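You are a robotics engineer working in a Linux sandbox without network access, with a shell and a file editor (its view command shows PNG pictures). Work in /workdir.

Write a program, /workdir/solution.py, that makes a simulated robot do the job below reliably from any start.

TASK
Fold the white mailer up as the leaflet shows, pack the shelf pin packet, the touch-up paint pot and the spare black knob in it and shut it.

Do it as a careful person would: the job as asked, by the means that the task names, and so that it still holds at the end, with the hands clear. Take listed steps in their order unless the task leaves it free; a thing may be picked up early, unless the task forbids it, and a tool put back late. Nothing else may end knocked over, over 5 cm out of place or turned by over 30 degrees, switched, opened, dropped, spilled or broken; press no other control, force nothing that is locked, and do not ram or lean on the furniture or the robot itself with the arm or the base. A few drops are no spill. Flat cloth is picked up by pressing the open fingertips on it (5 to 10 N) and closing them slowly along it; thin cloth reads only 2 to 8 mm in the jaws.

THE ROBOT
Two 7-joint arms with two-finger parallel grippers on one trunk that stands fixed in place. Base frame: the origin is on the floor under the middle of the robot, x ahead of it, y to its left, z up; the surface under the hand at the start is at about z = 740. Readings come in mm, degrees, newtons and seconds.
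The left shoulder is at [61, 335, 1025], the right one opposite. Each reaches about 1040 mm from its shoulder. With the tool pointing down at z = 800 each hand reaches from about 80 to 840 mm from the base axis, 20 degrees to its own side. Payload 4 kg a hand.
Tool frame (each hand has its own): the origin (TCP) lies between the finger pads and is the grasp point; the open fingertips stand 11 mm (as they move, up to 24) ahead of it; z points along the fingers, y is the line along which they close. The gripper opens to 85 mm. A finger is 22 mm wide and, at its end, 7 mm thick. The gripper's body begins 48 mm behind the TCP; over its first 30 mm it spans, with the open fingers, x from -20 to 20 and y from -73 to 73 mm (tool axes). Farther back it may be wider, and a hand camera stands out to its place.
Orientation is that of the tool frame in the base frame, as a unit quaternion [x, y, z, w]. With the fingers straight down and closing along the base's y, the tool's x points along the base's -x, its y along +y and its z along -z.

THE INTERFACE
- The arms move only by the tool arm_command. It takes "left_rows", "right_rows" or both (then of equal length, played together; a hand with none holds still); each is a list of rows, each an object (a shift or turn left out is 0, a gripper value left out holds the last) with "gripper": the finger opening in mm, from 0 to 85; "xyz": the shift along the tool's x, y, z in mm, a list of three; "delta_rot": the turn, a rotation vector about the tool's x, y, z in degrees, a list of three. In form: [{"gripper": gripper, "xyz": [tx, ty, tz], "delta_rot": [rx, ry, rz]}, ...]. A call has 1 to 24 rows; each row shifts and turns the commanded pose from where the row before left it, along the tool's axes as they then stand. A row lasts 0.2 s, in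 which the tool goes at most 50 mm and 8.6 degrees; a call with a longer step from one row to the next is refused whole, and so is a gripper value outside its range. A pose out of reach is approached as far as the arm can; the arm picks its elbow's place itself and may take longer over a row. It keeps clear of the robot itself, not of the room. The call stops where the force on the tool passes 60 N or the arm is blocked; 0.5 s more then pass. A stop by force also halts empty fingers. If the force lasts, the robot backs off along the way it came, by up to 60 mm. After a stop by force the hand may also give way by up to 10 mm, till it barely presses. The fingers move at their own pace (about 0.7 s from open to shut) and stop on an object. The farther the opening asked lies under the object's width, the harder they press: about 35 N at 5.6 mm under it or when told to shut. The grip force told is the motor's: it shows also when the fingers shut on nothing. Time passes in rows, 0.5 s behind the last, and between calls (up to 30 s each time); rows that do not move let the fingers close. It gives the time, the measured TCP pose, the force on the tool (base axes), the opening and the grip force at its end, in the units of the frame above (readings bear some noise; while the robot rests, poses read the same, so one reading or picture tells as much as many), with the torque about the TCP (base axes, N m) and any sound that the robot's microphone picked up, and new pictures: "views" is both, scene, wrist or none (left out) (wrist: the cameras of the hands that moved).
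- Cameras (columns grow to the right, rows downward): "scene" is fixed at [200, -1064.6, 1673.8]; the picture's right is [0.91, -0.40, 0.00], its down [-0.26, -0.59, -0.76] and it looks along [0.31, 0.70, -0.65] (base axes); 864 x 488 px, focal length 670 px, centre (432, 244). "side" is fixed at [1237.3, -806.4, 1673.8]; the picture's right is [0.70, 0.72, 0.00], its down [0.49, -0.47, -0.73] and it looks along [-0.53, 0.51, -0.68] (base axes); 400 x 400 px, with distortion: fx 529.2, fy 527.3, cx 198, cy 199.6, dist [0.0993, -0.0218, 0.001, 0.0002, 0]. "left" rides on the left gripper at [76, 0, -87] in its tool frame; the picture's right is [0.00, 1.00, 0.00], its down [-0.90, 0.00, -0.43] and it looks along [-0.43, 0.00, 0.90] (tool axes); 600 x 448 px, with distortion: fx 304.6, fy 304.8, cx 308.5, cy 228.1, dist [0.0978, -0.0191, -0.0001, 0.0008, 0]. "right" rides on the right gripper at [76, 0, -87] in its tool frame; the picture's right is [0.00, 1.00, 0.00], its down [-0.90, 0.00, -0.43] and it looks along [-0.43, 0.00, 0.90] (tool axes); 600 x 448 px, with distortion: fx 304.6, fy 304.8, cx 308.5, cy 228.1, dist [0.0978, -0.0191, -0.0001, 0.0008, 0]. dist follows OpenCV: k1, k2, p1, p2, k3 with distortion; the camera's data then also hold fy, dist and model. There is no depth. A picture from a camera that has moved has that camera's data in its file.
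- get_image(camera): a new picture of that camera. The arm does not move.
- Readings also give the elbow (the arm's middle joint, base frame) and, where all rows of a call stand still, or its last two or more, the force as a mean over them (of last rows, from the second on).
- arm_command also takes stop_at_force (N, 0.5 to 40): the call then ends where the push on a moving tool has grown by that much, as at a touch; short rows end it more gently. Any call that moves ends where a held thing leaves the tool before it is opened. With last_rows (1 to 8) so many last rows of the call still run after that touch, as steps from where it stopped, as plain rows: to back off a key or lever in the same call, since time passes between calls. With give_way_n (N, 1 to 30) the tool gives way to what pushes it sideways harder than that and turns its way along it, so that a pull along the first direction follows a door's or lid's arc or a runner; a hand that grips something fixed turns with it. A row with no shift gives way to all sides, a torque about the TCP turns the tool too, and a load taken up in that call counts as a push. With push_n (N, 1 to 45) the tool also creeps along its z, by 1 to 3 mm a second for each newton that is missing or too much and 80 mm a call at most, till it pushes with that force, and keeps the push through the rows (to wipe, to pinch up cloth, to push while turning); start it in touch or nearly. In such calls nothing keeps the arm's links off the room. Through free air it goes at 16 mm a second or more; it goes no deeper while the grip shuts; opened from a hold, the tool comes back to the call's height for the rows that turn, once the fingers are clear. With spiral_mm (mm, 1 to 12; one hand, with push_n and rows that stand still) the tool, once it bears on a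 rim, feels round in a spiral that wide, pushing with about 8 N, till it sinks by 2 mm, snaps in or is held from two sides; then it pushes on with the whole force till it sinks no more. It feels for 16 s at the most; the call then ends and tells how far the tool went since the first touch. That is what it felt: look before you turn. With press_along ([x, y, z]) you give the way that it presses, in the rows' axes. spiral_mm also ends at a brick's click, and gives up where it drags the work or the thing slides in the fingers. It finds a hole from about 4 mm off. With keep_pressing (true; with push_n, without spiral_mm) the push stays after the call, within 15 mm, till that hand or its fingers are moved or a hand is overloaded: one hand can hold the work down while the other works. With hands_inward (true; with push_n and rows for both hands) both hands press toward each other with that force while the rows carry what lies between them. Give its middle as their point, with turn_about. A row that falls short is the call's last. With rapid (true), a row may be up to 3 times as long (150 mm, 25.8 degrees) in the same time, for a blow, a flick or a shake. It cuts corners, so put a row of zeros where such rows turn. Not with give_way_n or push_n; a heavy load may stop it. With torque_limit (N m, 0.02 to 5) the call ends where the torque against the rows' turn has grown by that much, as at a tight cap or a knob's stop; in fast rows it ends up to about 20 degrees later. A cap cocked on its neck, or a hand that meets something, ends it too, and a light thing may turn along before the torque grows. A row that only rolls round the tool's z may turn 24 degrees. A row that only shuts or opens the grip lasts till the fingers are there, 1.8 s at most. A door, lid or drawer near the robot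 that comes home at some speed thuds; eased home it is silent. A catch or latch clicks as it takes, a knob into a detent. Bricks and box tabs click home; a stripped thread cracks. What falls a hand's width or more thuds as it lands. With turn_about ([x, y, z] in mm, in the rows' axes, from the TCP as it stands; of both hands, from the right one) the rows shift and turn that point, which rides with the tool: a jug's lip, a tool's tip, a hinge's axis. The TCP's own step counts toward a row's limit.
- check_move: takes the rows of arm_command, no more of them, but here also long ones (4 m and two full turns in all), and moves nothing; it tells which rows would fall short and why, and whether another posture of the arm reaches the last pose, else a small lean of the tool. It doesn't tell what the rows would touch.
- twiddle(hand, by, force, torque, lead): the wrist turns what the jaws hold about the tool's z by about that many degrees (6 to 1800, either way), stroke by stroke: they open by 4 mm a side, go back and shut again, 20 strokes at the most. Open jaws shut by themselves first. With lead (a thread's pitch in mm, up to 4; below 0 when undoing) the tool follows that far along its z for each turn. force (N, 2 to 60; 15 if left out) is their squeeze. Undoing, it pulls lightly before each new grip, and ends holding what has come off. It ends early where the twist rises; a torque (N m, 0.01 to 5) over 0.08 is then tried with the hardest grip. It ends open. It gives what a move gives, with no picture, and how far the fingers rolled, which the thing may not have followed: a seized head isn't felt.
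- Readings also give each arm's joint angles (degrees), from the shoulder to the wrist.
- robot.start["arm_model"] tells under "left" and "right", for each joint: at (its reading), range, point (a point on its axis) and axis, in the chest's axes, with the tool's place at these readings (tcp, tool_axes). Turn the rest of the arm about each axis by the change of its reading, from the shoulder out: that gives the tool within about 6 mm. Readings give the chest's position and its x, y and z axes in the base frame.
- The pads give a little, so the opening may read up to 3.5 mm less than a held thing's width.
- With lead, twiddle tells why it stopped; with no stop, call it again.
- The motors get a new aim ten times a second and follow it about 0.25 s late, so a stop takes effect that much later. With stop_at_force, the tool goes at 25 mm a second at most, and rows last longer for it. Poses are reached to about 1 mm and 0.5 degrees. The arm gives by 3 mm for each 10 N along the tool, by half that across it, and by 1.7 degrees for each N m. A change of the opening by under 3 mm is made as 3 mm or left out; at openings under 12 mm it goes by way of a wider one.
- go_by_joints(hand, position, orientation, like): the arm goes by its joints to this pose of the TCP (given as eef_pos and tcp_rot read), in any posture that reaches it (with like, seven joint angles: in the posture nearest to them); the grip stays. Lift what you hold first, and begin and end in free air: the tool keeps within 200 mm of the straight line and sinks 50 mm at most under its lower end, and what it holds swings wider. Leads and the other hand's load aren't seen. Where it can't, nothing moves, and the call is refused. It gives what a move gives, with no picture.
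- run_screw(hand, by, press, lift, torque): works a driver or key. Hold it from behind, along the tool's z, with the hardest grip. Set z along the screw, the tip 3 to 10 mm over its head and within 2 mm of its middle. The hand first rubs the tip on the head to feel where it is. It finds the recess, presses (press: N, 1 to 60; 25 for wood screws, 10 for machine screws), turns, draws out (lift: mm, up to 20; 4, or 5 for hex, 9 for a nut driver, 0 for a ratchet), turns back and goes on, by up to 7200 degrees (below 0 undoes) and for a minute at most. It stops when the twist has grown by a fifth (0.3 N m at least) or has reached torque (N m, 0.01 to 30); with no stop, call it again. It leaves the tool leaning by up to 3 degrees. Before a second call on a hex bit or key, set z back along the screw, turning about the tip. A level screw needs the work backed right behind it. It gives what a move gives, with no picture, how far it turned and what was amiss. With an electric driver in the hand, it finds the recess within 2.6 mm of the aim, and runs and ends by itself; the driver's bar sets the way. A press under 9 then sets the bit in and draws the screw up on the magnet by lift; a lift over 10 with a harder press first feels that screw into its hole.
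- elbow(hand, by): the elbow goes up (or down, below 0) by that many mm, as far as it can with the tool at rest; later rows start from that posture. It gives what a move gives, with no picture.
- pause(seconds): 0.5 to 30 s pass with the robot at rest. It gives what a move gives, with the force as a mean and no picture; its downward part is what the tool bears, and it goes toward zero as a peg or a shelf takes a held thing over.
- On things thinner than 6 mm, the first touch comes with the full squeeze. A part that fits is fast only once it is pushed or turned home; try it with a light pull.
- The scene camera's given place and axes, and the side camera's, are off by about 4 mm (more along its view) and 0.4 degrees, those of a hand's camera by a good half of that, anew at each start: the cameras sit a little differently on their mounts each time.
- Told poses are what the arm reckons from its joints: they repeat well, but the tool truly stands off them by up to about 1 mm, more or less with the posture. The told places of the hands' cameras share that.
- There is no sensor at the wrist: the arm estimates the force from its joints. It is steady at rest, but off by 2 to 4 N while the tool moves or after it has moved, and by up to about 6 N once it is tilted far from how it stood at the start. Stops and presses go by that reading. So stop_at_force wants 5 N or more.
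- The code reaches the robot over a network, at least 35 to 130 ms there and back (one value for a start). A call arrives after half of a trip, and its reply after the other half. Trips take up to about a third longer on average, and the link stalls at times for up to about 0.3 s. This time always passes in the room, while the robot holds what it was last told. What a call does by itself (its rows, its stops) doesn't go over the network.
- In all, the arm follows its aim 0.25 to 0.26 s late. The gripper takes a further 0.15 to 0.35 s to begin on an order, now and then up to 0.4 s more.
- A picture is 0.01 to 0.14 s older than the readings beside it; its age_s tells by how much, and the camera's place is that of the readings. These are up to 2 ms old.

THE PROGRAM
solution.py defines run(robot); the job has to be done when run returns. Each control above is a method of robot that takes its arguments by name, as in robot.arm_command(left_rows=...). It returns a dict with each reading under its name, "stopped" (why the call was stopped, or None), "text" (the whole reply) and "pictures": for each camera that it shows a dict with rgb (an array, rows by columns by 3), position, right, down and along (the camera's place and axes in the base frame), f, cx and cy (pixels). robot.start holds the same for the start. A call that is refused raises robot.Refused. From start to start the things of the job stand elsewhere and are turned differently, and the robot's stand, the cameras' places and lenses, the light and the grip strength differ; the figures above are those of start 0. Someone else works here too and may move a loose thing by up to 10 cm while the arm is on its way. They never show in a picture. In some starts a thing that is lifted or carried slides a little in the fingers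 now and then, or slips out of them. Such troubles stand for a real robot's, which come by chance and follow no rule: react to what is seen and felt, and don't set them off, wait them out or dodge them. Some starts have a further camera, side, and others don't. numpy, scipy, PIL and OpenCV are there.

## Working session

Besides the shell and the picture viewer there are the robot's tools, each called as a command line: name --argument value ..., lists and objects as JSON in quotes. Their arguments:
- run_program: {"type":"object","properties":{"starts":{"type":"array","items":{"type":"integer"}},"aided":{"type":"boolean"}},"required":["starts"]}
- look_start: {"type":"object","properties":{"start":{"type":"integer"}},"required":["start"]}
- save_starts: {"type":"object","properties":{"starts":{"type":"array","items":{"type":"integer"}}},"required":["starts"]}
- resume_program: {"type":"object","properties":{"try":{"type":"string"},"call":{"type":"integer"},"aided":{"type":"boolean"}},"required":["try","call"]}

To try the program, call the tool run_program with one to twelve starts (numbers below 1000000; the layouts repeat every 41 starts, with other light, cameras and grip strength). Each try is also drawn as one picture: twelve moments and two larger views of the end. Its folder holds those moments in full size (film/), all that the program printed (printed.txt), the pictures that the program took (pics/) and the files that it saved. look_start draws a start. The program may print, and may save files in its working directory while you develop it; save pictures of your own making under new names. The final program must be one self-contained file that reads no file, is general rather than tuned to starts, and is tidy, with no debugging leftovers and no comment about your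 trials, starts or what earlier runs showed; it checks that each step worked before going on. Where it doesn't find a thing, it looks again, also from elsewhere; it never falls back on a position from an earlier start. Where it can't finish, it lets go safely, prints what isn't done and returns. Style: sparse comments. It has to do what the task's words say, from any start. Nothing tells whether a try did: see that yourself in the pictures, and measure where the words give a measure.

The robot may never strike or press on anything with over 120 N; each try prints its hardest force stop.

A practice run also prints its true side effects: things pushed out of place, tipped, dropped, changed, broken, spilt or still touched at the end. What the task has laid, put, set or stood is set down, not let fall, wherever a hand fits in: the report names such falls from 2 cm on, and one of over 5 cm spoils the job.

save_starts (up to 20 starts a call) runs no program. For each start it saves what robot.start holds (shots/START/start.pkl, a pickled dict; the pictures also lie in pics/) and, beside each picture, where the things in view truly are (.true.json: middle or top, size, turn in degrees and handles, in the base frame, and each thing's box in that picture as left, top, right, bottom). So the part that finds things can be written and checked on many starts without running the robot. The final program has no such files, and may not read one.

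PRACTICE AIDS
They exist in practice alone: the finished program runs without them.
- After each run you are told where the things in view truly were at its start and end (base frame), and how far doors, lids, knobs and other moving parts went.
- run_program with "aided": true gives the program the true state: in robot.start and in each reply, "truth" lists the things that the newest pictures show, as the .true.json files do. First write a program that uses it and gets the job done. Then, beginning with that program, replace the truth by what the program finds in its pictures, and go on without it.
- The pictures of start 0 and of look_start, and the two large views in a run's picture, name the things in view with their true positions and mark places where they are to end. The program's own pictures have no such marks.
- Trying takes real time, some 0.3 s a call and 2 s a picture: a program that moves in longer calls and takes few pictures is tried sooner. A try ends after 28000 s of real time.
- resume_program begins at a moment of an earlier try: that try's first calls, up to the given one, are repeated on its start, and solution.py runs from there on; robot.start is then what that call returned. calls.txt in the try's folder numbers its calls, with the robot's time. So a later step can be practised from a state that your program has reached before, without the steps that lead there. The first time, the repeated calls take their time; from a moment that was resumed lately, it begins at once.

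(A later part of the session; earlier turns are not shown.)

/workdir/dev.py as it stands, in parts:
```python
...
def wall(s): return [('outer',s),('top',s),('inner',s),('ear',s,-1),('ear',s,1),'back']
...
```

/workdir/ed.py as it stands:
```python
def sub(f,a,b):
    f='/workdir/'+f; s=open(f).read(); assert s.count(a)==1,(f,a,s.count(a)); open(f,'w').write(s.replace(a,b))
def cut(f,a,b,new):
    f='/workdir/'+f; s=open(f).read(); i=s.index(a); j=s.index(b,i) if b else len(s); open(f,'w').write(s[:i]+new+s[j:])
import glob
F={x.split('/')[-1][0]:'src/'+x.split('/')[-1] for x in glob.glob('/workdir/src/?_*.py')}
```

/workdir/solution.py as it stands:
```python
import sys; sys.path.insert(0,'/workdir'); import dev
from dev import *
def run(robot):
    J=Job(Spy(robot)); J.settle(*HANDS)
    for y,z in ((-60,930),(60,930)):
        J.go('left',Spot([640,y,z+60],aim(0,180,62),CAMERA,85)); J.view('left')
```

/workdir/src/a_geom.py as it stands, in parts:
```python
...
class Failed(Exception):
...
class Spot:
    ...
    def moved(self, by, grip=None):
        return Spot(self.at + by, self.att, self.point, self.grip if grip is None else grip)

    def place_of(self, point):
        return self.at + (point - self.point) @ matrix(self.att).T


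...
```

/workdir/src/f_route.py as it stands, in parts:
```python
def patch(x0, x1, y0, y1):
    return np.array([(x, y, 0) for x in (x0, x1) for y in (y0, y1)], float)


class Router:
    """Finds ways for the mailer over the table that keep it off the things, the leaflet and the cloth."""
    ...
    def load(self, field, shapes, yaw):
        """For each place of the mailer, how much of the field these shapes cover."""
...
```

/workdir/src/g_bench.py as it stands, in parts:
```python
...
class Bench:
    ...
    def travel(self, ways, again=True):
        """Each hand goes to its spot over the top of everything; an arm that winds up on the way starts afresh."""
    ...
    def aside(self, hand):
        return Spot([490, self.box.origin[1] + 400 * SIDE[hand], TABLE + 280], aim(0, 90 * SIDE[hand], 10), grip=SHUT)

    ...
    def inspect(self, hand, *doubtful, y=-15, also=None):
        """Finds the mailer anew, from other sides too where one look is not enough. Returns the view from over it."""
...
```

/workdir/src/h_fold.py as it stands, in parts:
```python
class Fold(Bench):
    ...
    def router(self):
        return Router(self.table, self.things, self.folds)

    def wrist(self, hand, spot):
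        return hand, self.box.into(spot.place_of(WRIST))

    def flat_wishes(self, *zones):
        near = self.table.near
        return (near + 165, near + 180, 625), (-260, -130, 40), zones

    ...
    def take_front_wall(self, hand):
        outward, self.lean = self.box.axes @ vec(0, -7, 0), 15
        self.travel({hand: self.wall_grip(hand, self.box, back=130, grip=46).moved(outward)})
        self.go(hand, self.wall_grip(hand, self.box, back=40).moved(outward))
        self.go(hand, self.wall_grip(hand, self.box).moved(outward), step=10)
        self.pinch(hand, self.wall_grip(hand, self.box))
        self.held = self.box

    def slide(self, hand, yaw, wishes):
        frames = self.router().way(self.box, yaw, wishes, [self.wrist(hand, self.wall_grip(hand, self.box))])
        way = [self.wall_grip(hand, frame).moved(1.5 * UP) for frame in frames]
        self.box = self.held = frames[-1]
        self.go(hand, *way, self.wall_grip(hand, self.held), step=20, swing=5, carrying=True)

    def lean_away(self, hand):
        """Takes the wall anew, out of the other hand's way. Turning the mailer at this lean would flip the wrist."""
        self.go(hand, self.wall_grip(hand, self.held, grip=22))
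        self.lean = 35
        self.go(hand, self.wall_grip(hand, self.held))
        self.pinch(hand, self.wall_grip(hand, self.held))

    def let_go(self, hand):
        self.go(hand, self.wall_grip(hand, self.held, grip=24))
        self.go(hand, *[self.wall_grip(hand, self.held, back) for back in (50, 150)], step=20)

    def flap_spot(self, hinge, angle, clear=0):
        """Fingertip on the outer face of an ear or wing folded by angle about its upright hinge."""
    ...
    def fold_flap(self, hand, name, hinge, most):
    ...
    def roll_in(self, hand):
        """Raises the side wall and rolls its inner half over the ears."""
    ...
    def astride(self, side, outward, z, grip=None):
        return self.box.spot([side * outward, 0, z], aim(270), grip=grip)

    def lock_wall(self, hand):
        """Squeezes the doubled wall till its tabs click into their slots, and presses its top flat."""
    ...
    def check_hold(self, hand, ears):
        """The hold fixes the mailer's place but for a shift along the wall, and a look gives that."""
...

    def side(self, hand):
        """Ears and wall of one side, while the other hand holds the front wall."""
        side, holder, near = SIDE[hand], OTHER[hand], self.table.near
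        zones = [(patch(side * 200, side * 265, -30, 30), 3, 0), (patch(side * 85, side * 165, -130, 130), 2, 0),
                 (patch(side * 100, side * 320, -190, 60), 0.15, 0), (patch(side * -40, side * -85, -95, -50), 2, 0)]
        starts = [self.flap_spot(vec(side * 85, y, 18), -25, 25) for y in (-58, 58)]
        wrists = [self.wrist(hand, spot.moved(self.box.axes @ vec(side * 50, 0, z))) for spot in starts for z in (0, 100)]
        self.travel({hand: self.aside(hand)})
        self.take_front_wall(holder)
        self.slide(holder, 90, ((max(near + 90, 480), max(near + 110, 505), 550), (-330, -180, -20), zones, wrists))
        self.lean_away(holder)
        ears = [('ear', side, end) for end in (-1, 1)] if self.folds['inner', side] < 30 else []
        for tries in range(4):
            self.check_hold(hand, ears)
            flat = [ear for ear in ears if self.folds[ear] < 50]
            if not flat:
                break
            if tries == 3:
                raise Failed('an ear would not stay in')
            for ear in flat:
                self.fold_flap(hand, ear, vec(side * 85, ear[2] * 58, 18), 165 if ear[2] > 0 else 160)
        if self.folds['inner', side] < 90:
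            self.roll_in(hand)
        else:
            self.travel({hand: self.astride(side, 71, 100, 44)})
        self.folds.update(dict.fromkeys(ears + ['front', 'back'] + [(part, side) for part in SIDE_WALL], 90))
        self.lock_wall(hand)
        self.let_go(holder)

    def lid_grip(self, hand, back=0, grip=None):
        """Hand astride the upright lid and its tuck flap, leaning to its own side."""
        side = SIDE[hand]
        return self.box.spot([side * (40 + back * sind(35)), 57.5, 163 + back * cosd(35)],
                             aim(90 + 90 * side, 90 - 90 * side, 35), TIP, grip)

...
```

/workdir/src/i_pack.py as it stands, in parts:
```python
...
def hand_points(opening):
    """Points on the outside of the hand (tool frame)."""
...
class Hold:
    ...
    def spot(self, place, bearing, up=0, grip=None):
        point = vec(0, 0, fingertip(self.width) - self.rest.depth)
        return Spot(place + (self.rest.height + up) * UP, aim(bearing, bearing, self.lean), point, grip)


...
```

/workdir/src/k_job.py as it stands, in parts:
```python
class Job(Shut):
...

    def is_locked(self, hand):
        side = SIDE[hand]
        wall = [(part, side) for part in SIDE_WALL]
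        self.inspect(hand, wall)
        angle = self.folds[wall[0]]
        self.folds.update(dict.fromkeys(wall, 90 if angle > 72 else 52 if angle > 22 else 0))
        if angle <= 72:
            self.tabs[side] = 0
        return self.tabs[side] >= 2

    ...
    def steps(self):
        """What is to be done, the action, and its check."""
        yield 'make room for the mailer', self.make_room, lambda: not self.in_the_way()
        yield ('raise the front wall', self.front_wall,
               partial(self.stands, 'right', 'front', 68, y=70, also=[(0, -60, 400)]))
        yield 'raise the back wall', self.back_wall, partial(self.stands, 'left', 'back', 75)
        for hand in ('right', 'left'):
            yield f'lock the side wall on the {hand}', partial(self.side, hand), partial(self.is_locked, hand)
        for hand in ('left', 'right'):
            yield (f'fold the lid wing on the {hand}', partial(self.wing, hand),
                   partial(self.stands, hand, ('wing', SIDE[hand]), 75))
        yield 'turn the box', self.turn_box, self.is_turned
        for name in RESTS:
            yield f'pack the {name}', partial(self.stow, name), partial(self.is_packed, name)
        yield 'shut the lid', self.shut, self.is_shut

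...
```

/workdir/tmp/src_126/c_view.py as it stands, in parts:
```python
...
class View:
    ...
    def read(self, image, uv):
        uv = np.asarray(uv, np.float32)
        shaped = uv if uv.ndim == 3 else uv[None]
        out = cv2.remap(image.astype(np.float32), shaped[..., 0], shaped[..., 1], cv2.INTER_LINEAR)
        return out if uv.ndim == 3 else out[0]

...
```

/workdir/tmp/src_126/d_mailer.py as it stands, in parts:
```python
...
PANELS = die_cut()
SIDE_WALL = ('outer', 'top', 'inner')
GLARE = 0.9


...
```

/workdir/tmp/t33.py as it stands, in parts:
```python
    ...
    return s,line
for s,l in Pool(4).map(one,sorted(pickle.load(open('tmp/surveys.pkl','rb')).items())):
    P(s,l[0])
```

```bash
cd /workdir && cp -r src tmp/src_128 && ./R - <<'E'
from ed import *
cut(F['h'],"    def side(self, hand):","    def lid_grip",'''    def ready_side(self, hand, *zones):
        """The other hand takes the front wall and slides this side into the open; this one sees to its ears."""
        side, holder, near = SIDE[hand], OTHER[hand], self.table.near
        zones += ((patch(side * 85, side * 165, -130, 130), 2, 0), (patch(side * 100, side * 320, -190, 60), 0.15, 0),
                  (patch(side * -40, side * -85, -95, -50), 2, 0))
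        starts = [self.flap_spot(vec(side * 85, y, 18), -25, 25) for y in (-58, 58)]
        wrists = [self.wrist(hand, spot.moved(self.box.axes @ vec(side * 50, 0, z))) for spot in starts for z in (0, 100)]
        self.travel({hand: self.aside(hand)})
        self.take_front_wall(holder)
        self.slide(holder, 90, ((max(near + 90, 480), max(near + 110, 505), 550), (-330, -180, -20), zones, wrists))
        self.lean_away(holder)
        ears = EARS[hand] if self.folds['inner', side] < 30 else []
        for tries in range(4):
            self.check_hold(hand, ears)
            flat = [ear for ear in ears if self.folds[ear] < 50]
            if not flat:
                return
            if tries == 3:
                raise Failed('an ear would not stay in')
            for ear in flat:
                self.fold_flap(hand, ear, vec(side * 85, ear[2] * 58, 18), 165 if ear[2] > 0 else 160)

    def ears(self, hand):
        self.ready_side(hand)
        self.let_go(OTHER[hand])

    def side_wall(self, hand):
        side = SIDE[hand]
        self.ready_side(hand, (patch(side * 200, side * 265, -30, 30), 3, 0))
        if self.folds['inner', side] < 90:
            self.roll_in(hand)
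        else:
            self.travel({hand: self.astride(side, 71, 100, 44)})
        self.folds.update(dict.fromkeys(EARS[hand] + ['front', 'back'] + [(part, side) for part in SIDE_WALL], 90))
        self.lock_wall(hand)
        self.let_go(OTHER[hand])

''')
sub(F['d'],"SIDE_WALL = ('outer', 'top', 'inner')\n","SIDE_WALL = ('outer', 'top', 'inner')\nEARS = {hand: [('ear', side, -1), ('ear', side, 1)] for hand, side in SIDE.items()}\n")
sub(F['k'],"""        for hand in ('right', 'left'):
            yield f'lock the side wall on the {hand}', partial(self.side, hand), partial(self.is_locked, hand)
""","""        for hand in ('right', 'left'):
            yield f'fold the ears on the {hand}', partial(self.ears, hand), partial(self.ears_are_in, hand)
        for hand in ('right', 'left'):
            yield f'lock the side wall on the {hand}', partial(self.side_wall, hand), partial(self.is_locked, hand)
""")
sub(F['k'],"""    def is_locked(self, hand):""","""    def ears_are_in(self, hand):
        self.inspect(hand, *[[ear] for ear in EARS[hand]])
        return min(self.folds[ear] for ear in EARS[hand]) >= 50

    def is_locked(self, hand):""")
E
cat > tmp/t34.py <<'E'
import dev,pickle,builtins
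from dev import *
from multiprocessing import Pool
P=builtins.print; cv2.setNumThreads(1)
class Stop(Exception): pass
s0=Router.strain; w0=Router.way
def one(a):
    s,f=a
    J=Job.__new__(Job); J.__dict__.update(pickle.load(open(f,'rb'))); out=[]
    w=J.flat_wishes((patch(-8, 68, -158, -100), 3, 0.3), (patch(-20, 60, 265, 322), 3, 0.03))
    Router.way=w0; fr=J.router().way(J.box,180,w); J.box=fr[-1]; J.folds.update(front=90,back=90); J.lean=15
    J.travel=J.take_front_wall=lambda *a:None; J.go=lambda *a,**k:None
    def la(h): raise Stop()
    J.lean_away=la
    def way(self,start,yaw,wishes,wr):
        fr=w0(self,start,yaw,wishes,wr); e=fr[-1]
        pts=e.out(np.vstack(self.shape))
        cl=self.table.at(self.table.cloth,pts).min(); so=self.table.at(self.solid,pts).max()
        out.append('(%d,%d) s%d c%d t%d'%(*e.origin[:2],self.table.at(s0(self,yaw,wishes[3]),[e.origin])[0]**.5,cl,so)); return fr
    Router.way=way
    for hand in('right','left'):
        try: J.ears(hand)
        except Stop: pass
        J.folds.update(dict.fromkeys(EARS[hand],92))
    for hand in('right','left'):
        try: J.side_wall(hand)
        except Stop: pass
        J.folds.update(dict.fromkeys(wall(SIDE[hand]),90))
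    return s,' | '.join(out)
for s,l in Pool(4).map(one,sorted(pickle.load(open('tmp/surveys.pkl','rb')).items())):
    P(s,l)
E
time ./R tmp/t34.py
```

```text
0 (528,-244) s0 c57 t0 | (472,-308) s0 c-7 t0 | (488,-248) s0 c53 t0 | (468,-320) s0 c102 t0
1 (492,-192) s0 c9 t0 | (564,-192) s0 c9 t0 | (548,-192) s0 c9 t0 | (476,-296) s0 c26 t0
2 (528,-196) s0 c56 t0 | (528,-248) s0 c5 t0 | (524,-208) s0 c45 t0 | (524,-260) s0 c113 t0
3 (524,-208) s0 c45 t0 | (520,-252) s0 c-2 t0 | (520,-208) s0 c45 t0 | (492,-296) s0 c78 t0
4 (520,-220) s0 c33 t0 | (532,-248) s0 c5 t0 | (520,-220) s0 c33 t0 | (472,-304) s0 c70 t0
5 (500,-156) s0 c45 t0 | (524,-196) s0 c8 t0 | (520,-188) s0 c17 t0 | (488,-280) s0 c42 t0
6 (484,-148) s0 c5 t0 | (552,-156) s0 c-7 t0 | (552,-148) s0 c5 t0 | (516,-256) s0 c20 t0
7 (520,-164) s0 c89 t0 | (480,-256) s0 c-4 t0 | (492,-212) s0 c41 t0 | (492,-268) s0 c106 t0
8 (548,-136) s0 c17 t0 | (520,-164) s0 c-11 t0 | (528,-140) s0 c13 t0 | (528,-188) s0 c86 t0
9 (500,-164) s0 c41 t0 | (484,-196) s0 c9 t0 | (488,-192) s0 c13 t0 | (492,-252) s0 c74 t0
10 (548,-160) s0 c41 t0 | (516,-208) s0 c-7 t0 | (524,-192) s0 c12 t0 | (512,-268) s0 c56 t0
11 (500,-136) s0 c17 t0 | (512,-148) s0 c5 t0 | (512,-140) s0 c13 t0 | (512,-252) s0 c24 t0
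12 (500,-136) s0 c17 t0 | (560,-148) s0 c-2 t0 | (524,-136) s0 c17 t0 | (520,-200) s0 c73 t0
13 (544,-232) s5 c69 t1 | (540,-272) s0 c29 t1 | (544,-232) s5 c69 t1 | (540,-276) s0 c146 t1
14 (500,-164) s0 c37 t0 | (472,-208) s2 c-11 t0 | (488,-188) s0 c13 t0 | (472,-300) s0 c22 t0
15 (548,-164) s0 c37 t0 | (560,-200) s0 c-2 t0 | (548,-188) s0 c13 t0 | (520,-252) s0 c70 t0
16 (520,-156) s0 c45 t0 | (480,-200) s0 c-2 t0 | (492,-188) s0 c13 t0 | (492,-212) s0 c110 t0
17 (520,-156) s0 c45 t0 | (544,-192) s0 c9 t0 | (520,-188) s0 c13 t0 | (520,-208) s0 c114 t0
18 (520,-164) s0 c89 t0 | (480,-256) s0 c-7 t0 | (492,-212) s0 c41 t0 | (492,-272) s0 c102 t0
19 (532,-236) s0 c21 t0 | (476,-256) s0 c-2 t0 | (488,-236) s0 c21 t0 | (476,-296) s0 c82 t0
20 (536,-140) s0 c13 t0 | (568,-144) s0 c9 t0 | (532,-140) s0 c13 t0 | (520,-244) s0 c30 t0
21 (520,-164) s0 c39 t0 | (556,-204) s0 c-7 t0 | (524,-188) s0 c16 t0 | (500,-268) s0 c55 t0
22 (500,-192) s0 c57 t0 | (476,-264) s0 c-19 t0 | (488,-208) s0 c41 t0 | (472,-296) s0 c74 t0
23 (508,-184) s0 c73 t0 | (472,-212) s0 c45 t0 | (492,-196) s0 c61 t0 | (472,-304) s0 c74 t0
24 (548,-176) s0 c25 t0 | (552,-200) s0 c5 t0 | (544,-188) s0 c13 t0 | (552,-224) s0 c99 t0
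25 (516,-140) s0 c13 t0 | (512,-148) s0 c5 t0 | (512,-140) s0 c13 t0 | (512,-236) s0 c38 t0
26 (520,-156) s0 c45 t0 | (480,-200) s0 c4 t0 | (488,-188) s0 c13 t0 | (488,-212) s0 c110 t0
27 (508,-160) s0 c41 t0 | (472,-212) s0 c-11 t0 | (492,-188) s0 c13 t0 | (492,-264) s0 c58 t0
28 (512,-216) s0 c41 t0 | (512,-216) s0 c41 t0 | (512,-216) s0 c41 t0 | (480,-300) s0 c78 t0
29 (516,-88) s0 c17 t0 | (548,-100) s0 c-2 t0 | (520,-88) s0 c17 t0 | (520,-200) s0 c25 t0
30 (520,-136) s0 c17 t0 | (516,-156) s0 c-7 t0 | (516,-140) s0 c13 t0 | (516,-216) s0 c58 t0
31 (448,-304) s0 c9 t5 | (452,-336) s0 c-27 t25 | (448,-304) s0 c9 t5 | (452,-344) s0 c90 t20
32 (532,-112) s0 c-15 t0 | (580,-104) s0 c-7 t7 | (532,-112) s0 c-15 t0 | (504,-216) s0 c6 t0
33 (516,-144) s0 c17 t0 | (496,-172) s3 c-14 t0 | (496,-144) s0 c17 t0 | (468,-216) s0 c62 t0
34 (520,-88) s0 c13 t0 | (528,-100) s0 c-2 t0 | (520,-88) s0 c13 t0 | (496,-176) s0 c46 t0
35 (532,-164) s0 c37 t0 | (560,-196) s0 c5 t0 | (524,-188) s0 c14 t0 | (500,-268) s0 c55 t0
36 (520,-164) s0 c41 t0 | (552,-196) s0 c9 t0 | (520,-192) s0 c13 t0 | (508,-260) s0 c66 t0
37 (512,-100) s0 c4 t0 | (528,-100) s0 c-2 t0 | (512,-100) s0 c4 t0 | (512,-208) s0 c17 t0
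38 (524,-140) s0 c13 t0 | (556,-144) s0 c9 t0 | (520,-140) s0 c13 t0 | (524,-200) s0 c74 t0
39 (532,-220) s0 c85 t0 | (468,-300) s0 c5 t0 | (492,-252) s0 c53 t0 | (468,-312) s0 c114 t0
40 (556,-92) s0 c9 t0 | (552,-108) s0 c-11 t0 | (556,-92) s0 c9 t0 | (552,-212) s0 c10 t0
real	0m26.653s
user	0m45.325s
sys	0m6.536s
```

```bash
cd /workdir && ./R - <<'E'
from ed import *
sub(F['h'],"""        zones += ((patch(side * 85, side * 165, -130, 130), 2, 0), (patch(side * 100, side * 320, -190, 60), 0.15, 0),
                  (patch(side * -40, side * -85, -95, -50), 2, 0))
""","""        zones += (patch(side * 85, side * 165, -130, 130), 2, 0), (patch(side * -40, side * -85, -95, -50), 2, 0)
""")
sub(F['h'],"""        self.ready_side(hand, (patch(side * 200, side * 265, -30, 30), 3, 0))
""","""        self.ready_side(hand, (patch(side * 200, side * 265, -30, 30), 3, 0),
                        (patch(side * 100, side * 320, -190, 60), 0.15, 0))
""")
s=open('tmp/t34.py').read()
s=s.replace("out.append('(%d,%d) s%d c%d t%d'%(*e.origin[:2],self.table.at(s0(self,yaw,wishes[3]),[e.origin])[0]**.5,cl,so)); return fr",
"""side=SIDE[wishes[3][0][0]]; old=J.box; J.box=e; hp=hand_points(4)
        sp=[J.flap_spot(vec(side*85,y,18),a,c).moved(e.axes@vec(side*o,0,0)) for y in(-58,58) for a,c,o in((-25,25,20),(-25,12,0),(0,0,0),(30,0,0))]; J.box=old
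        pts=np.vstack([q.place_of(hp) for q in sp])
        gap=min(np.maximum(np.hypot(*(pts-t.origin).T[:2])-RADIUS[n],pts[:,2]-TABLE-30).min() for n,t in J.things.items())
        out.append('(%d,%d) s%d c%d t%d g%d'%(*e.origin[:2],self.table.at(s0(self,yaw,wishes[3]),[e.origin])[0]**.5,cl,so,gap)); return fr""")
s=s.replace("' | '.join(out)","' | '.join(out[:2])")
open('tmp/t34.py','w').write(s)
E
time ./R tmp/t34.py
```

```text
0 (528,-244) s0 c57 t0 g322 | (520,-248) s0 c53 t0 g0
1 (492,-192) s0 c9 t0 g310 | (488,-192) s0 c9 t0 g4
2 (528,-196) s0 c56 t0 g299 | (528,-196) s0 c56 t0 g0
3 (524,-208) s0 c45 t0 g269 | (520,-212) s0 c41 t0 g0
4 (520,-220) s0 c33 t0 g338 | (520,-220) s0 c33 t0 g0
5 (500,-156) s0 c45 t0 g308 | (500,-172) s0 c29 t0 g0
6 (484,-148) s0 c5 t0 g327 | (512,-148) s0 c5 t0 g12
7 (520,-164) s0 c89 t0 g312 | (520,-164) s0 c89 t0 g0
8 (548,-136) s0 c17 t0 g378 | (548,-140) s0 c13 t0 g16
9 (500,-164) s0 c41 t0 g345 | (500,-172) s0 c33 t0 g5
10 (548,-160) s0 c41 t0 g307 | (548,-164) s0 c37 t0 g0
11 (500,-136) s0 c17 t0 g314 | (516,-140) s0 c14 t0 g0
12 (500,-136) s0 c17 t0 g372 | (516,-136) s0 c17 t0 g4
13 (544,-232) s5 c69 t1 g229 | (540,-272) s0 c29 t1 g8
14 (500,-164) s0 c37 t0 g274 | (500,-172) s0 c29 t0 g0
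15 (548,-164) s0 c37 t0 g340 | (548,-164) s0 c37 t0 g0
16 (520,-156) s0 c45 t0 g302 | (520,-164) s0 c37 t0 g15
17 (520,-156) s0 c45 t0 g324 | (520,-164) s0 c37 t0 g0
18 (520,-164) s0 c89 t0 g320 | (520,-164) s0 c89 t0 g0
19 (532,-236) s0 c21 t0 g332 | (520,-236) s0 c24 t0 g1
20 (536,-140) s0 c13 t0 g292 | (520,-140) s0 c13 t0 g7
21 (520,-164) s0 c39 t0 g329 | (520,-164) s0 c39 t0 g10
22 (500,-192) s0 c57 t0 g262 | (500,-192) s0 c57 t0 g0
23 (508,-184) s0 c73 t0 g265 | (508,-196) s0 c61 t0 g0
24 (548,-176) s0 c25 t0 g283 | (548,-176) s0 c25 t0 g0
25 (516,-140) s0 c13 t0 g330 | (516,-140) s0 c13 t0 g0
26 (520,-156) s0 c45 t0 g326 | (520,-164) s0 c37 t0 g1
27 (508,-160) s0 c41 t0 g325 | (508,-164) s0 c37 t0 g0
28 (512,-216) s0 c41 t0 g299 | (512,-216) s0 c41 t0 g5
29 (516,-88) s0 c17 t0 g317 | (532,-88) s0 c13 t0 g0
30 (520,-136) s0 c17 t0 g331 | (520,-140) s0 c13 t0 g0
31 (448,-304) s0 c9 t5 g259 | (452,-336) s0 c-27 t25 g22
32 (532,-112) s0 c-15 t0 g328 | (532,-112) s0 c-15 t0 g1
33 (516,-144) s0 c17 t0 g232 | (508,-152) s1 c9 t0 g11
34 (520,-88) s0 c13 t0 g339 | (532,-88) s0 c13 t0 g0
35 (532,-164) s0 c37 t0 g325 | (520,-164) s0 c38 t0 g0
36 (520,-164) s0 c41 t0 g286 | (520,-164) s0 c41 t0 g0
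37 (512,-100) s0 c4 t0 g325 | (528,-100) s0 c-2 t0 g15
38 (524,-140) s0 c13 t0 g303 | (520,-140) s0 c13 t0 g0
39 (532,-220) s0 c85 t0 g292 | (532,-204) s0 c101 t0 g0
40 (556,-92) s0 c9 t0 g293 | (556,-92) s0 c9 t0 g0
real	0m25.107s
user	0m42.830s
sys	0m6.129s
```

```bash
cd /workdir && ./R - <<'E'
from ed import *
sub(F['h'],"""        zones += (patch(side * 85, side * 165, -130, 130), 2, 0), (patch(side * -40, side * -85, -95, -50), 2, 0)
""","""        zones += ((patch(side * 85, side * 165, -130, 130), 2, 0), (patch(side * 100, side * 320, -190, 60), 0.15, 0),
                  (patch(side * -40, side * -85, -95, -50), 2, 0))
""")
sub(F['h'],"""        self.ready_side(hand, (patch(side * 200, side * 265, -30, 30), 3, 0),
                        (patch(side * 100, side * 320, -190, 60), 0.15, 0))
""","""        self.ready_side(hand, (patch(side * 200, side * 265, -30, 30), 3, 0))
""")
s=open('tmp/t34.py').read()
s=s.replace("' | '.join(out[:2])","' | '.join(out[1::2])")
open('tmp/t34.py','w').write(s)
E
time ./R tmp/t34.py
```

```text
0 (472,-308) s0 c-7 t0 g28 | (468,-320) s0 c102 t0 g28
1 (564,-192) s0 c9 t0 g0 | (476,-296) s0 c26 t0 g28
2 (528,-248) s0 c5 t0 g0 | (524,-260) s0 c113 t0 g0
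3 (520,-252) s0 c-2 t0 g2 | (492,-296) s0 c78 t0 g0
4 (532,-248) s0 c5 t0 g5 | (472,-304) s0 c70 t0 g28
5 (524,-196) s0 c8 t0 g0 | (488,-280) s0 c42 t0 g52
6 (552,-156) s0 c-7 t0 g20 | (516,-256) s0 c20 t0 g68
7 (480,-256) s0 c-4 t0 g28 | (492,-268) s0 c106 t0 g41
8 (520,-164) s0 c-11 t0 g28 | (528,-188) s0 c86 t0 g42
9 (484,-196) s0 c9 t0 g26 | (492,-252) s0 c74 t0 g48
10 (516,-208) s0 c-7 t0 g0 | (512,-268) s0 c56 t0 g32
11 (512,-148) s0 c5 t0 g0 | (512,-252) s0 c24 t0 g38
12 (560,-148) s0 c-2 t0 g12 | (520,-200) s0 c73 t0 g42
13 (540,-272) s0 c29 t1 g8 | (540,-276) s0 c146 t1 g10
14 (472,-208) s2 c-11 t0 g0 | (472,-300) s0 c22 t0 g37
15 (560,-200) s0 c-2 t0 g10 | (520,-252) s0 c70 t0 g41
16 (480,-200) s0 c-2 t0 g34 | (492,-212) s0 c110 t0 g28
17 (544,-192) s0 c9 t0 g0 | (520,-208) s0 c114 t0 g15
18 (480,-256) s0 c-7 t0 g28 | (492,-272) s0 c102 t0 g38
19 (476,-256) s0 c-2 t0 g19 | (476,-296) s0 c82 t0 g28
20 (568,-144) s0 c9 t0 g0 | (520,-244) s0 c30 t0 g28
21 (556,-204) s0 c-7 t0 g0 | (500,-268) s0 c55 t0 g52
22 (476,-264) s0 c-19 t0 g0 | (472,-296) s0 c74 t0 g21
23 (472,-212) s0 c45 t0 g0 | (472,-304) s0 c74 t0 g22
24 (552,-200) s0 c5 t0 g0 | (552,-224) s0 c99 t0 g0
25 (512,-148) s0 c5 t0 g0 | (512,-236) s0 c38 t0 g36
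26 (480,-200) s0 c4 t0 g35 | (488,-212) s0 c110 t0 g32
27 (472,-212) s0 c-11 t0 g10 | (492,-264) s0 c58 t0 g40
28 (512,-216) s0 c41 t0 g5 | (480,-300) s0 c78 t0 g17
29 (548,-100) s0 c-2 t0 g0 | (520,-200) s0 c25 t0 g39
30 (516,-156) s0 c-7 t0 g0 | (516,-216) s0 c58 t0 g28
31 (452,-336) s0 c-27 t25 g22 | (452,-344) s0 c90 t20 g30
32 (580,-104) s0 c-7 t7 g0 | (504,-216) s0 c6 t0 g54
33 (496,-172) s3 c-14 t0 g7 | (468,-216) s0 c62 t0 g0
34 (528,-100) s0 c-2 t0 g0 | (496,-176) s0 c46 t0 g55
35 (560,-196) s0 c5 t0 g0 | (500,-268) s0 c55 t0 g48
36 (552,-196) s0 c9 t0 g0 | (508,-260) s0 c66 t0 g17
37 (528,-100) s0 c-2 t0 g15 | (512,-208) s0 c17 t0 g43
38 (556,-144) s0 c9 t0 g0 | (524,-200) s0 c74 t0 g3
39 (468,-300) s0 c5 t0 g28 | (468,-312) s0 c114 t0 g29
40 (552,-108) s0 c-11 t0 g0 | (552,-212) s0 c10 t0 g28
real	0m26.920s
user	0m45.431s
sys	0m6.801s
```

```bash
cd /workdir && ./D "dev.AIDED=1; dev.watch(); dev.drive(robot,last=6)" && cat solution.py
```

```text
import sys; sys.path.insert(0,'/workdir'); import dev
def run(robot):
    dev.AIDED=1; dev.watch(); dev.drive(robot,last=6)
```

run_program --starts '[32,22,14,21]' --aided true

```text
start 32: the program ran to its end; ended at 808 s after 331 calls; force stops 0; side effects: none; picture: runs/129_start32/film.png
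truly, at the start (base frame, mm): white mailer middle [613.0, -29.0, 741.0], turned 173.0 degrees; shelf pin packet middle [514.0, 141.0, 750.0], turned -25.0 degrees; white mailer inside top [612.0, -32.0, 743.0], turned 173.0 degrees; touch-up paint pot middle [435.0, 207.0, 755.0], turned -25.0 degrees; spare black knob middle [653.0, 171.0, 752.0], turned 140.0 degrees; white mailer right back ear middle [494.0, -99.0, 741.0], turned to 0.0 degrees (shut 90.0, open 0.0); white mailer right wall top middle [463.0, -10.0, 741.0], turned to 0.0 degrees (shut 90.0, open 0.0); white mailer right lid wing middle [494.0, -187.0, 741.0], turned to 0.0 degrees (shut 90.0, open 0.0); white mailer right inner wall middle [431.0, -6.0, 741.0], turned to 0.0 degrees (shut 90.0, open 0.0); white mailer right outer wall middle [496.0, -14.0, 741.0], turned to -0.0 degrees (shut 90.0, open 0.0); white mailer right front ear middle [514.0, 69.0, 741.0], turned to -0.0 degrees (shut 90.0, open 0.0); white mailer front wall middle [623.0, 57.0, 741.0], turned to 0.0 degrees (shut 90.0, open 0.0); white mailer back wall middle [602.0, -114.0, 741.0], turned to -0.0 degrees (shut 90.0, open 0.0); white mailer lid middle [592.0, -198.0, 741.0], turned to -0.0 degrees (shut 90.0, open 0.0); white mailer tuck flap middle [583.0, -278.0, 741.0], turned to -0.0 degrees (shut 90.0, open 0.0); white mailer left front ear middle [732.0, 42.0, 741.0], turned to -0.0 degrees (shut 90.0, open 0.0)
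truly, at the end (base frame, mm): white mailer middle [508.0, -217.0, 741.0], turned 90.0 degrees; shelf pin packet middle [514.0, 141.0, 750.0], turned -25.0 degrees; white mailer inside top [504.0, -217.0, 743.0], turned 90.0 degrees; touch-up paint pot middle [435.0, 207.0, 755.0], turned -25.0 degrees; spare black knob middle [653.0, 171.0, 752.0], turned 140.0 degrees; white mailer left lid wing middle [449.0, -315.0, 856.0], turned to -1.6 degrees (shut 90.0, open 0.0); white mailer tuck flap middle [448.0, -217.0, 936.0], turned to 0.9 degrees (shut 90.0, open 0.0); green cloth middle [575.0, -499.0, 741.0], its own corners [[415.0, -689.0, 741.0], [720.0, -688.0, 741.0], [724.0, -322.0, 741.0], [423.0, -325.0, 741.0]], 100% lying open; white mailer left wall top middle [508.0, -302.0, 800.0], turned to 91.1 degrees (shut 90.0, open 0.0); white mailer left outer wall middle [508.0, -305.0, 771.0], turned to 89.5 degrees (shut 90.0, open 0.0); white mailer left inner wall middle [508.0, -298.0, 771.0], turned to 88.2 degrees (shut 90.0, open 0.0); white mailer lid middle [450.0, -217.0, 855.0], turned to -0.8 degrees (shut 90.0, open 0.0); filler tub middle [505.0, -747.0, 761.0], turned -90.0 degrees; stain bottle middle [593.0, -747.0, 773.0], turned -90.0 degrees; roller sleeve middle [675.0, -747.0, 778.0], turned 90.0 degrees; white mailer back wall middle [451.0, -217.0, 771.0], turned to 89.4 degrees (shut 90.0, open 0.0)
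truly, parts that move: white mailer right back ear turns from 90 (shut) to 0 (open) degrees: 0 at the start, -38.8 to 156.4 on the way, 89.5 at the end; white mailer right wall top turns from 90 (shut) to 0 (open) degrees: 0 at the start, 0 to 99.4 on the way, 91.6 at the end; white mailer right lid wing turns from 90 (shut) to 0 (open) degrees: 0 at the start, -15.1 to 0.9 on the way, -2.2 at the end; white mailer right inner wall turns from 90 (shut) to 0 (open) degrees: 0 at the start, 0 to 99.3 on the way, 87.7 at the end; white mailer right outer wall turns from 90 (shut) to 0 (open) degrees: -0 at the start, -0.6 to 90.5 on the way, 89.5 at the end; white mailer right front ear turns from 90 (shut) to 0 (open) degrees: -0 at the start, -40.1 to 159.4 on the way, 89.5 at the end; white mailer front wall turns from 90 (shut) to 0 (open) degrees: 0 at the start, 0 to 149.7 on the way, 90 at the end; white mailer back wall turns from 90 (shut) to 0 (open) degrees: -0 at the start, -0.1 to 150.6 on the way, 89.4 at the end

start 22: the program ran to its end; ended at 825 s after 324 calls; force stops 0; side effects: none; picture: runs/129_start22/film.png
truly, at the start (base frame, mm): white mailer middle [536.0, -253.0, 741.0], turned 42.0 degrees; shelf pin packet middle [567.0, 62.0, 750.0], turned 27.0 degrees; white mailer inside top [533.0, -250.0, 743.0], turned 42.0 degrees; touch-up paint pot middle [443.0, 77.0, 755.0], turned -66.0 degrees; spare black knob middle [685.0, -21.0, 752.0], turned 101.0 degrees; white mailer left front ear middle [510.0, -390.0, 741.0], turned to -0.0 degrees (shut 90.0, open 0.0); white mailer left outer wall middle [447.0, -332.0, 741.0], turned to -0.0 degrees (shut 90.0, open 0.0); white mailer left wall top middle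 [423.0, -353.0, 741.0], turned to 0.0 degrees (shut 90.0, open 0.0); white mailer front wall middle [593.0, -318.0, 741.0], turned to 0.0 degrees (shut 90.0, open 0.0); white mailer left inner wall middle [399.0, -375.0, 741.0], turned to 0.0 degrees (shut 90.0, open 0.0); white mailer left back ear middle [397.0, -263.0, 741.0], turned to 0.0 degrees (shut 90.0, open 0.0); white mailer right lid wing middle [496.0, -60.0, 741.0], turned to 0.0 degrees (shut 90.0, open 0.0); white mailer right front ear middle [674.0, -244.0, 741.0], turned to -0.0 degrees (shut 90.0, open 0.0); white mailer back wall middle [479.0, -189.0, 741.0], turned to -0.0 degrees (shut 90.0, open 0.0); green cloth middle [526.0, -649.0, 741.0], its own corners [[365.0, -839.0, 741.0], [670.0, -837.0, 741.0], [677.0, -472.0, 741.0], [371.0, -474.0, 741.0]], 100% lying open; white mailer tuck flap middle [369.0, -65.0, 741.0], turned to -0.0 degrees (shut 90.0, open 0.0)
truly, at the end (base frame, mm): white mailer middle [472.0, -297.0, 741.0], turned 90.0 degrees; shelf pin packet middle [567.0, 62.0, 750.0], turned 27.0 degrees; white mailer inside top [468.0, -297.0, 743.0], turned 90.0 degrees; touch-up paint pot middle [443.0, 77.0, 755.0], turned -66.0 degrees; spare black knob middle [685.0, -21.0, 752.0], turned 101.0 degrees; white mailer left lid wing middle [412.0, -396.0, 856.0], turned to -1.9 degrees (shut 90.0, open 0.0); white mailer tuck flap middle [411.0, -297.0, 936.0], turned to 0.9 degrees (shut 90.0, open 0.0); white mailer left wall top middle [472.0, -382.0, 800.0], turned to 92.1 degrees (shut 90.0, open 0.0); white mailer lid middle [413.0, -297.0, 855.0], turned to -1.2 degrees (shut 90.0, open 0.0); white mailer left outer wall middle [472.0, -386.0, 771.0], turned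 to 89.5 degrees (shut 90.0, open 0.0); white mailer left front ear middle [503.0, -382.0, 770.0], turned to 89.5 degrees (shut 90.0, open 0.0); white mailer left inner wall middle [472.0, -379.0, 771.0], turned to 87.2 degrees (shut 90.0, open 0.0); white mailer left back ear middle [440.0, -382.0, 770.0], turned to 89.5 degrees (shut 90.0, open 0.0); green cloth middle [526.0, -649.0, 741.0], its own corners [[365.0, -839.0, 741.0], [670.0, -837.0, 741.0], [675.0, -472.0, 741.0], [372.0, -475.0, 741.0]], 100% lying open; white mailer front wall middle [528.0, -297.0, 771.0], turned to 90.0 degrees (shut 90.0, open 0.0); white mailer back wall middle [415.0, -297.0, 771.0], turned to 89.4 degrees (shut 90.0, open 0.0)
truly, parts that move: white mailer left front ear turns from 90 (shut) to 0 (open) degrees: -0 at the start, -41.5 to 152.6 on the way, 89.5 at the end; white mailer left outer wall turns from 90 (shut) to 0 (open) degrees: -0 at the start, -0.1 to 90.5 on the way, 89.5 at the end; white mailer left wall top turns from 90 (shut) to 0 (open) degrees: 0 at the start, 0 to 97.7 on the way, 92.1 at the end; white mailer front wall turns from 90 (shut) to 0 (open) degrees: 0 at the start, 0 to 150.1 on the way, 90 at the end; white mailer left inner wall turns from 90 (shut) to 0 (open) degrees: 0 at the start, 0 to 99.9 on the way, 87.2 at the end; white mailer left back ear turns from 90 (shut) to 0 (open) degrees: 0 at the start, -45.5 to 161.5 on the way, 89.5 at the end; white mailer right lid wing turns from 90 (shut) to 0 (open) degrees: 0 at the start, -15.7 to 0.6 on the way, -2.5 at the end; white mailer right front ear turns from 90 (shut) to 0 (open) degrees: -0 at the start, -41.5 to 152.5 on the way, 89.5 at the end

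start 14: the program ran to its end; ended at 789 s after 319 calls; force stops 0; side effects: none; picture: runs/129_start14/film.png
truly, at the start (base frame, mm): white mailer middle [483.0, -175.0, 741.0], turned -66.0 degrees; shelf pin packet middle [672.0, 40.0, 750.0], turned 98.0 degrees; white mailer inside top [486.0, -173.0, 743.0], turned -66.0 degrees; touch-up paint pot middle [540.0, 87.0, 755.0], turned -138.0 degrees; spare black knob middle [471.0, 123.0, 752.0], turned -49.0 degrees; white mailer right inner wall middle [557.0, -342.0, 741.0], turned to 0.0 degrees (shut 90.0, open 0.0); white mailer right wall top middle [544.0, -313.0, 741.0], turned to 0.0 degrees (shut 90.0, open 0.0); white mailer right outer wall middle [531.0, -283.0, 741.0], turned to -0.0 degrees (shut 90.0, open 0.0); white mailer right front ear middle [450.0, -309.0, 741.0], turned to -0.0 degrees (shut 90.0, open 0.0); white mailer right back ear middle [605.0, -241.0, 741.0], turned to 0.0 degrees (shut 90.0, open 0.0); white mailer front wall middle [404.0, -209.0, 741.0], turned to 0.0 degrees (shut 90.0, open 0.0); white mailer right lid wing middle [679.0, -196.0, 741.0], turned to 0.0 degrees (shut 90.0, open 0.0); white mailer back wall middle [562.0, -140.0, 741.0], turned to -0.0 degrees (shut 90.0, open 0.0); white mailer left lid wing middle [600.0, -15.0, 741.0], turned to 0.0 degrees (shut 90.0, open 0.0); white mailer left inner wall middle [409.0, -7.0, 741.0], turned to 0.0 degrees (shut 90.0, open 0.0); white mailer left back ear middle [516.0, -40.0, 741.0], turned to 0.0 degrees (shut 90.0, open 0.0)
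truly, at the end (base frame, mm): white mailer middle [473.0, -298.0, 741.0], turned 90.0 degrees; shelf pin packet middle [672.0, 40.0, 750.0], turned 98.0 degrees; white mailer inside top [469.0, -298.0, 743.0], turned 90.0 degrees; touch-up paint pot middle [540.0, 87.0, 755.0], turned -138.0 degrees; spare black knob middle [471.0, 123.0, 752.0], turned -49.0 degrees; white mailer left lid wing middle [413.0, -397.0, 856.0], turned to -1.8 degrees (shut 90.0, open 0.0); white mailer tuck flap middle [411.0, -298.0, 936.0], turned to 0.9 degrees (shut 90.0, open 0.0); white mailer left wall top middle [473.0, -384.0, 801.0], turned to 90.0 degrees (shut 90.0, open 0.0); white mailer lid middle [414.0, -298.0, 855.0], turned to -1.2 degrees (shut 90.0, open 0.0); white mailer left outer wall middle [473.0, -387.0, 771.0], turned to 89.5 degrees (shut 90.0, open 0.0); white mailer left front ear middle [504.0, -383.0, 770.0], turned to 89.5 degrees (shut 90.0, open 0.0); white mailer left inner wall middle [473.0, -380.0, 772.0], turned to 89.3 degrees (shut 90.0, open 0.0); white mailer left back ear middle [441.0, -384.0, 770.0], turned to 89.5 degrees (shut 90.0, open 0.0); green cloth middle [526.0, -599.0, 741.0], its own corners [[365.0, -789.0, 741.0], [670.0, -787.0, 741.0], [676.0, -422.0, 741.0], [372.0, -424.0, 741.0]], 100% lying open; white mailer front wall middle [529.0, -298.0, 771.0], turned to 90.1 degrees (shut 90.0, open 0.0); white mailer back wall middle [416.0, -298.0, 771.0], turned to 89.4 degrees (shut 90.0, open 0.0)
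truly, parts that move: white mailer right inner wall turns from 90 (shut) to 0 (open) degrees: 0 at the start, 0 to 108.7 on the way, 87.1 at the end; white mailer right wall top turns from 90 (shut) to 0 (open) degrees: 0 at the start, -0.8 to 99.2 on the way, 92.2 at the end; white mailer right outer wall turns from 90 (shut) to 0 (open) degrees: -0 at the start, -0.2 to 90.5 on the way, 89.5 at the end; white mailer right front ear turns from 90 (shut) to 0 (open) degrees: -0 at the start, -46.2 to 157.9 on the way, 89.5 at the end; white mailer right back ear turns from 90 (shut) to 0 (open) degrees: 0 at the start, -42.2 to 159.9 on the way, 89.5 at the end; white mailer front wall turns from 90 (shut) to 0 (open) degrees: 0 at the start, 0 to 151.3 on the way, 90.1 at the end; white mailer right lid wing turns from 90 (shut) to 0 (open) degrees: 0 at the start, -15.4 to 0.7 on the way, -2.4 at the end; white mailer back wall turns from 90 (shut) to 0 (open) degrees: -0 at the start, -0.2 to 151.5 on the way, 89.4 at the end

start 21: the program ran to its end; ended at 810 s after 331 calls; force stops 0; side effects: none; picture: runs/129_start21/film.png
truly, at the start (base frame, mm): white mailer middle [522.0, -139.0, 741.0], turned 66.0 degrees; shelf pin packet middle [572.0, 147.0, 750.0], turned 124.0 degrees; white mailer inside top [519.0, -137.0, 743.0], turned 66.0 degrees; touch-up paint pot middle [666.0, 126.0, 755.0], turned -174.0 degrees; spare black knob middle [473.0, 82.0, 752.0], turned -77.0 degrees; white mailer right lid wing middle [406.0, 21.0, 741.0], turned to 0.0 degrees (shut 90.0, open 0.0); white mailer left outer wall middle [474.0, -247.0, 741.0], turned to -0.0 degrees (shut 90.0, open 0.0); white mailer left wall top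 middle [461.0, -277.0, 741.0], turned to 0.0 degrees (shut 90.0, open 0.0); white mailer left inner wall middle [448.0, -306.0, 741.0], turned to 0.0 degrees (shut 90.0, open 0.0); white mailer right back ear middle [490.0, -4.0, 741.0], turned to 0.0 degrees (shut 90.0, open 0.0); white mailer left front ear middle [555.0, -274.0, 741.0], turned to -0.0 degrees (shut 90.0, open 0.0); white mailer left back ear middle [400.0, -205.0, 741.0], turned to 0.0 degrees (shut 90.0, open 0.0); white mailer right inner wall middle [597.0, 28.0, 741.0], turned to 0.0 degrees (shut 90.0, open 0.0); white mailer front wall middle [601.0, -174.0, 741.0], turned to 0.0 degrees (shut 90.0, open 0.0); white mailer right wall top middle [584.0, -1.0, 741.0], turned to 0.0 degrees (shut 90.0, open 0.0); white mailer back wall middle [444.0, -104.0, 741.0], turned to -0.0 degrees (shut 90.0, open 0.0)
truly, at the end (base frame, mm): white mailer middle [501.0, -269.0, 741.0], turned 90.0 degrees; shelf pin packet middle [572.0, 147.0, 750.0], turned 124.0 degrees; white mailer inside top [497.0, -269.0, 743.0], turned 90.0 degrees; touch-up paint pot middle [666.0, 126.0, 755.0], turned -174.0 degrees; spare black knob middle [473.0, 82.0, 752.0], turned -77.0 degrees; white mailer left lid wing middle [441.0, -368.0, 856.0], turned to -1.5 degrees (shut 90.0, open 0.0); white mailer tuck flap middle [440.0, -269.0, 936.0], turned to 0.8 degrees (shut 90.0, open 0.0); white mailer left wall top middle [501.0, -354.0, 800.0], turned to 90.6 degrees (shut 90.0, open 0.0); white mailer lid middle [442.0, -269.0, 855.0], turned to -1.1 degrees (shut 90.0, open 0.0); green cloth middle [526.0, -599.0, 741.0], its own corners [[365.0, -789.0, 741.0], [670.0, -787.0, 741.0], [676.0, -422.0,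 741.0], [373.0, -424.0, 741.0]], 100% lying open; white mailer left outer wall middle [501.0, -358.0, 771.0], turned to 89.5 degrees (shut 90.0, open 0.0); white mailer left inner wall middle [501.0, -351.0, 771.0], turned to 88.7 degrees (shut 90.0, open 0.0); white mailer left back ear middle [469.0, -354.0, 770.0], turned to 89.5 degrees (shut 90.0, open 0.0); white mailer front wall middle [557.0, -269.0, 771.0], turned to 90.2 degrees (shut 90.0, open 0.0); white mailer back wall middle [444.0, -269.0, 771.0], turned to 89.4 degrees (shut 90.0, open 0.0); white mailer right lid wing middle [441.0, -171.0, 856.0], turned to -2.2 degrees (shut 90.0, open 0.0)
truly, parts that move: white mailer right lid wing turns from 90 (shut) to 0 (open) degrees: 0 at the start, -15.3 to 0.7 on the way, -2.2 at the end; white mailer left outer wall turns from 90 (shut) to 0 (open) degrees: -0 at the start, -0 to 90.6 on the way, 89.5 at the end; white mailer left wall top turns from 90 (shut) to 0 (open) degrees: 0 at the start, 0 to 98.7 on the way, 90.6 at the end; white mailer left inner wall turns from 90 (shut) to 0 (open) degrees: 0 at the start, 0 to 109.4 on the way, 88.7 at the end; white mailer right back ear turns from 90 (shut) to 0 (open) degrees: 0 at the start, -50.2 to 162.7 on the way, 89.5 at the end; white mailer left front ear turns from 90 (shut) to 0 (open) degrees: -0 at the start, -43.2 to 158.2 on the way, 89.5 at the end; white mailer left back ear turns from 90 (shut) to 0 (open) degrees: 0 at the start, -50.2 to 159.8 on the way, 89.5 at the end; white mailer right inner wall turns from 90 (shut) to 0 (open) degrees: 0 at the start, 0 to 108.6 on the way, 88.5 at the end
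```

```bash
cd /workdir && ./S 129 && grep -E "ears_are_in|check_hold" runs/129_start14/log.txt | cut -c1-190
```

```text
== 129_start14 drags 3 changed []
DONE 317
END lid=-1 w+=-2 w-=-2
== 129_start21 drags 3 changed []
   lag #103 hold_down/bear left [ 3.8 -2.4 16.1] 39 [ 44  57 -45 112  92  66  33]
DONE 329
END lid=-1 w+=-2 w-=-2
== 129_start22 drags 3 changed []
#156 ready_side 481,-174,90 q0.58 e--=92 e-+=92 | err [0.7 0.9 0. ] bw=78 Lbe=95 Lfe=73
DONE 322
END lid=-1 w+=-2 w-=-2
== 129_start32 drags 2 changed []
   J#24 look/travel right [ 381. -307. 1060.] [ 30.  10. -17.] [-109   23 -125  112   16   63   11]
   note #307 side_wall/lock_wall ['heard: click, click', 'stopped in row 10 (left hand): left tool']
DONE 329
END lid=-1 w+=-2 w-=-2
#161 ears_are_in 499,-164,90 q0.97 e--=92 e-+=92 | err [-0.6 -0.3 -0.4] 
#202 ears_are_in 473,-208,90 q0.95 e+-=92 e++=92 | err [ 0.3 -0.4 -0.2] 
```

```bash
cd /workdir && for s in 22 32; do grep -E "ready_side|ears_are|is_locked|stands" runs/129_start$s/log.txt | cut -c1-190; echo; done; ls runs/129_start22/film
```

```text
#83 stands 520,-122,177 q1.00 front=89 | err [-0.2  0.5  0.1] fw=89 Lfe=-21 Rfe=-21
#121 stands 523,-118,179 q0.94 back=92 | err [ 1.1  0.2 -0.4] bw=91 Lbe=-24 Rbe=-24
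#136 ready_side 481,-174,90 q0.98 e--=-21 e-+=-25 | err [ 0.3  0.5 -0. ] bw=86
#156 ready_side 481,-174,90 q0.58 e--=92 e-+=92 | err [0.7 0.9 0. ] bw=78 Lbe=95 Lfe=73
#166 ears_are_in 480,-173,90 q1.00 e--=92 e-+=92 | err [ 0.2  1.7 -0. ] 
#179 ready_side 477,-265,90 q0.98 e+-=-21 e++=-25 | err [ 0.2  0.3 -0.4] 
#197 ready_side 477,-265,90 q0.99 e+-=92 e++=92 | err [ 0.1  0.  -0.4] Rbe=96 Rfe=90
#207 ears_are_in 478,-265,90 q0.90 e+-=92 e++=92 | err [ 0.5 -0.4 -0.2] 
#221 ready_side 490,-203,90 q1.00 e--=92 e-+=92 | err [ 0.5  0.3 -0.2] 
#265 is_locked 490,-204,89 q0.94 o-=90 | err [-0.2  1.2 -0.6] bw=88 Lfe=90 Liw=87 Low=90 Lwt=92
#278 ready_side 471,-297,90 q0.96 e+-=92 e++=92 | err [-0.2 -0.2 -0.3] Lbe=90
#320 is_locked 470,-297,90 q0.84 o+=90 | err [-1.9 -0.1 -0.2] Rbe=90 Riw=88 Row=90 Rwt=91

#89 stands 605,-35,-179 q0.97 front=89 | err [-0.6  1.3  0.2] fw=89 Lfe=-20 Rfe=-20
#136 stands 579,17,-179 q0.98 back=91 | err [0.5 0.1 0.1] bw=90 Lbe=-20 Rbe=-20
#150 ready_side 548,-111,90 q0.96 e--=-21 e-+=-21 | err [ 0.7 -0.2  0. ] bw=86
#168 ready_side 548,-110,90 q0.95 e--=92 e-+=92 | err [ 0.8  0.6 -0.1] bw=78 Lbe=93 Lfe=93
#177 ears_are_in 548,-111,90 q0.98 e--=92 e-+=92 | err [ 0.7  0.  -0.1] 
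#190 ready_side 580,-104,90 q0.99 e+-=-19 e++=-21 | err [ 1.1  0.5 -0.1] 
#208 ready_side 580,-103,90 q1.00 e+-=92 e++=92 | err [ 0.9  0.6 -0.2] Rbe=92 Rfe=94
#217 ears_are_in 580,-104,90 q0.98 e+-=92 e++=92 | err [ 1.3  0.3 -0.1] 
#230 ready_side 545,-111,90 q0.92 e--=92 e-+=92 | err [ 0.7  0.7 -0.3] 
#271 is_locked 548,-114,90 q0.95 o-=90 | err [-0.9  0.3 -0.3] bw=88 Lbe=90 Liw=88 Low=90 Lwt=91
#284 ready_side 506,-216,90 q0.99 e+-=92 e++=92 | err [1.  1.  0.3] Lfe=90
#327 is_locked 508,-216,90 q0.97 o+=90 | err [-0.5  0.7  0.2] Rbe=90 Rfe=90 Riw=88 Row=90 Rwt=92

00_0s.png
01_49s.png
02_86s.png
03_132s.png
04_180s.png
05_248s.png
06_387s.png
07_503s.png
08_615s.png
09_689s.png
10_790s.png
11_825s.png
```

```bash
cd /workdir && ./D "dev.AIDED=1; dev.watch(); dev.drive(robot)"
```

```text
(no output)
```

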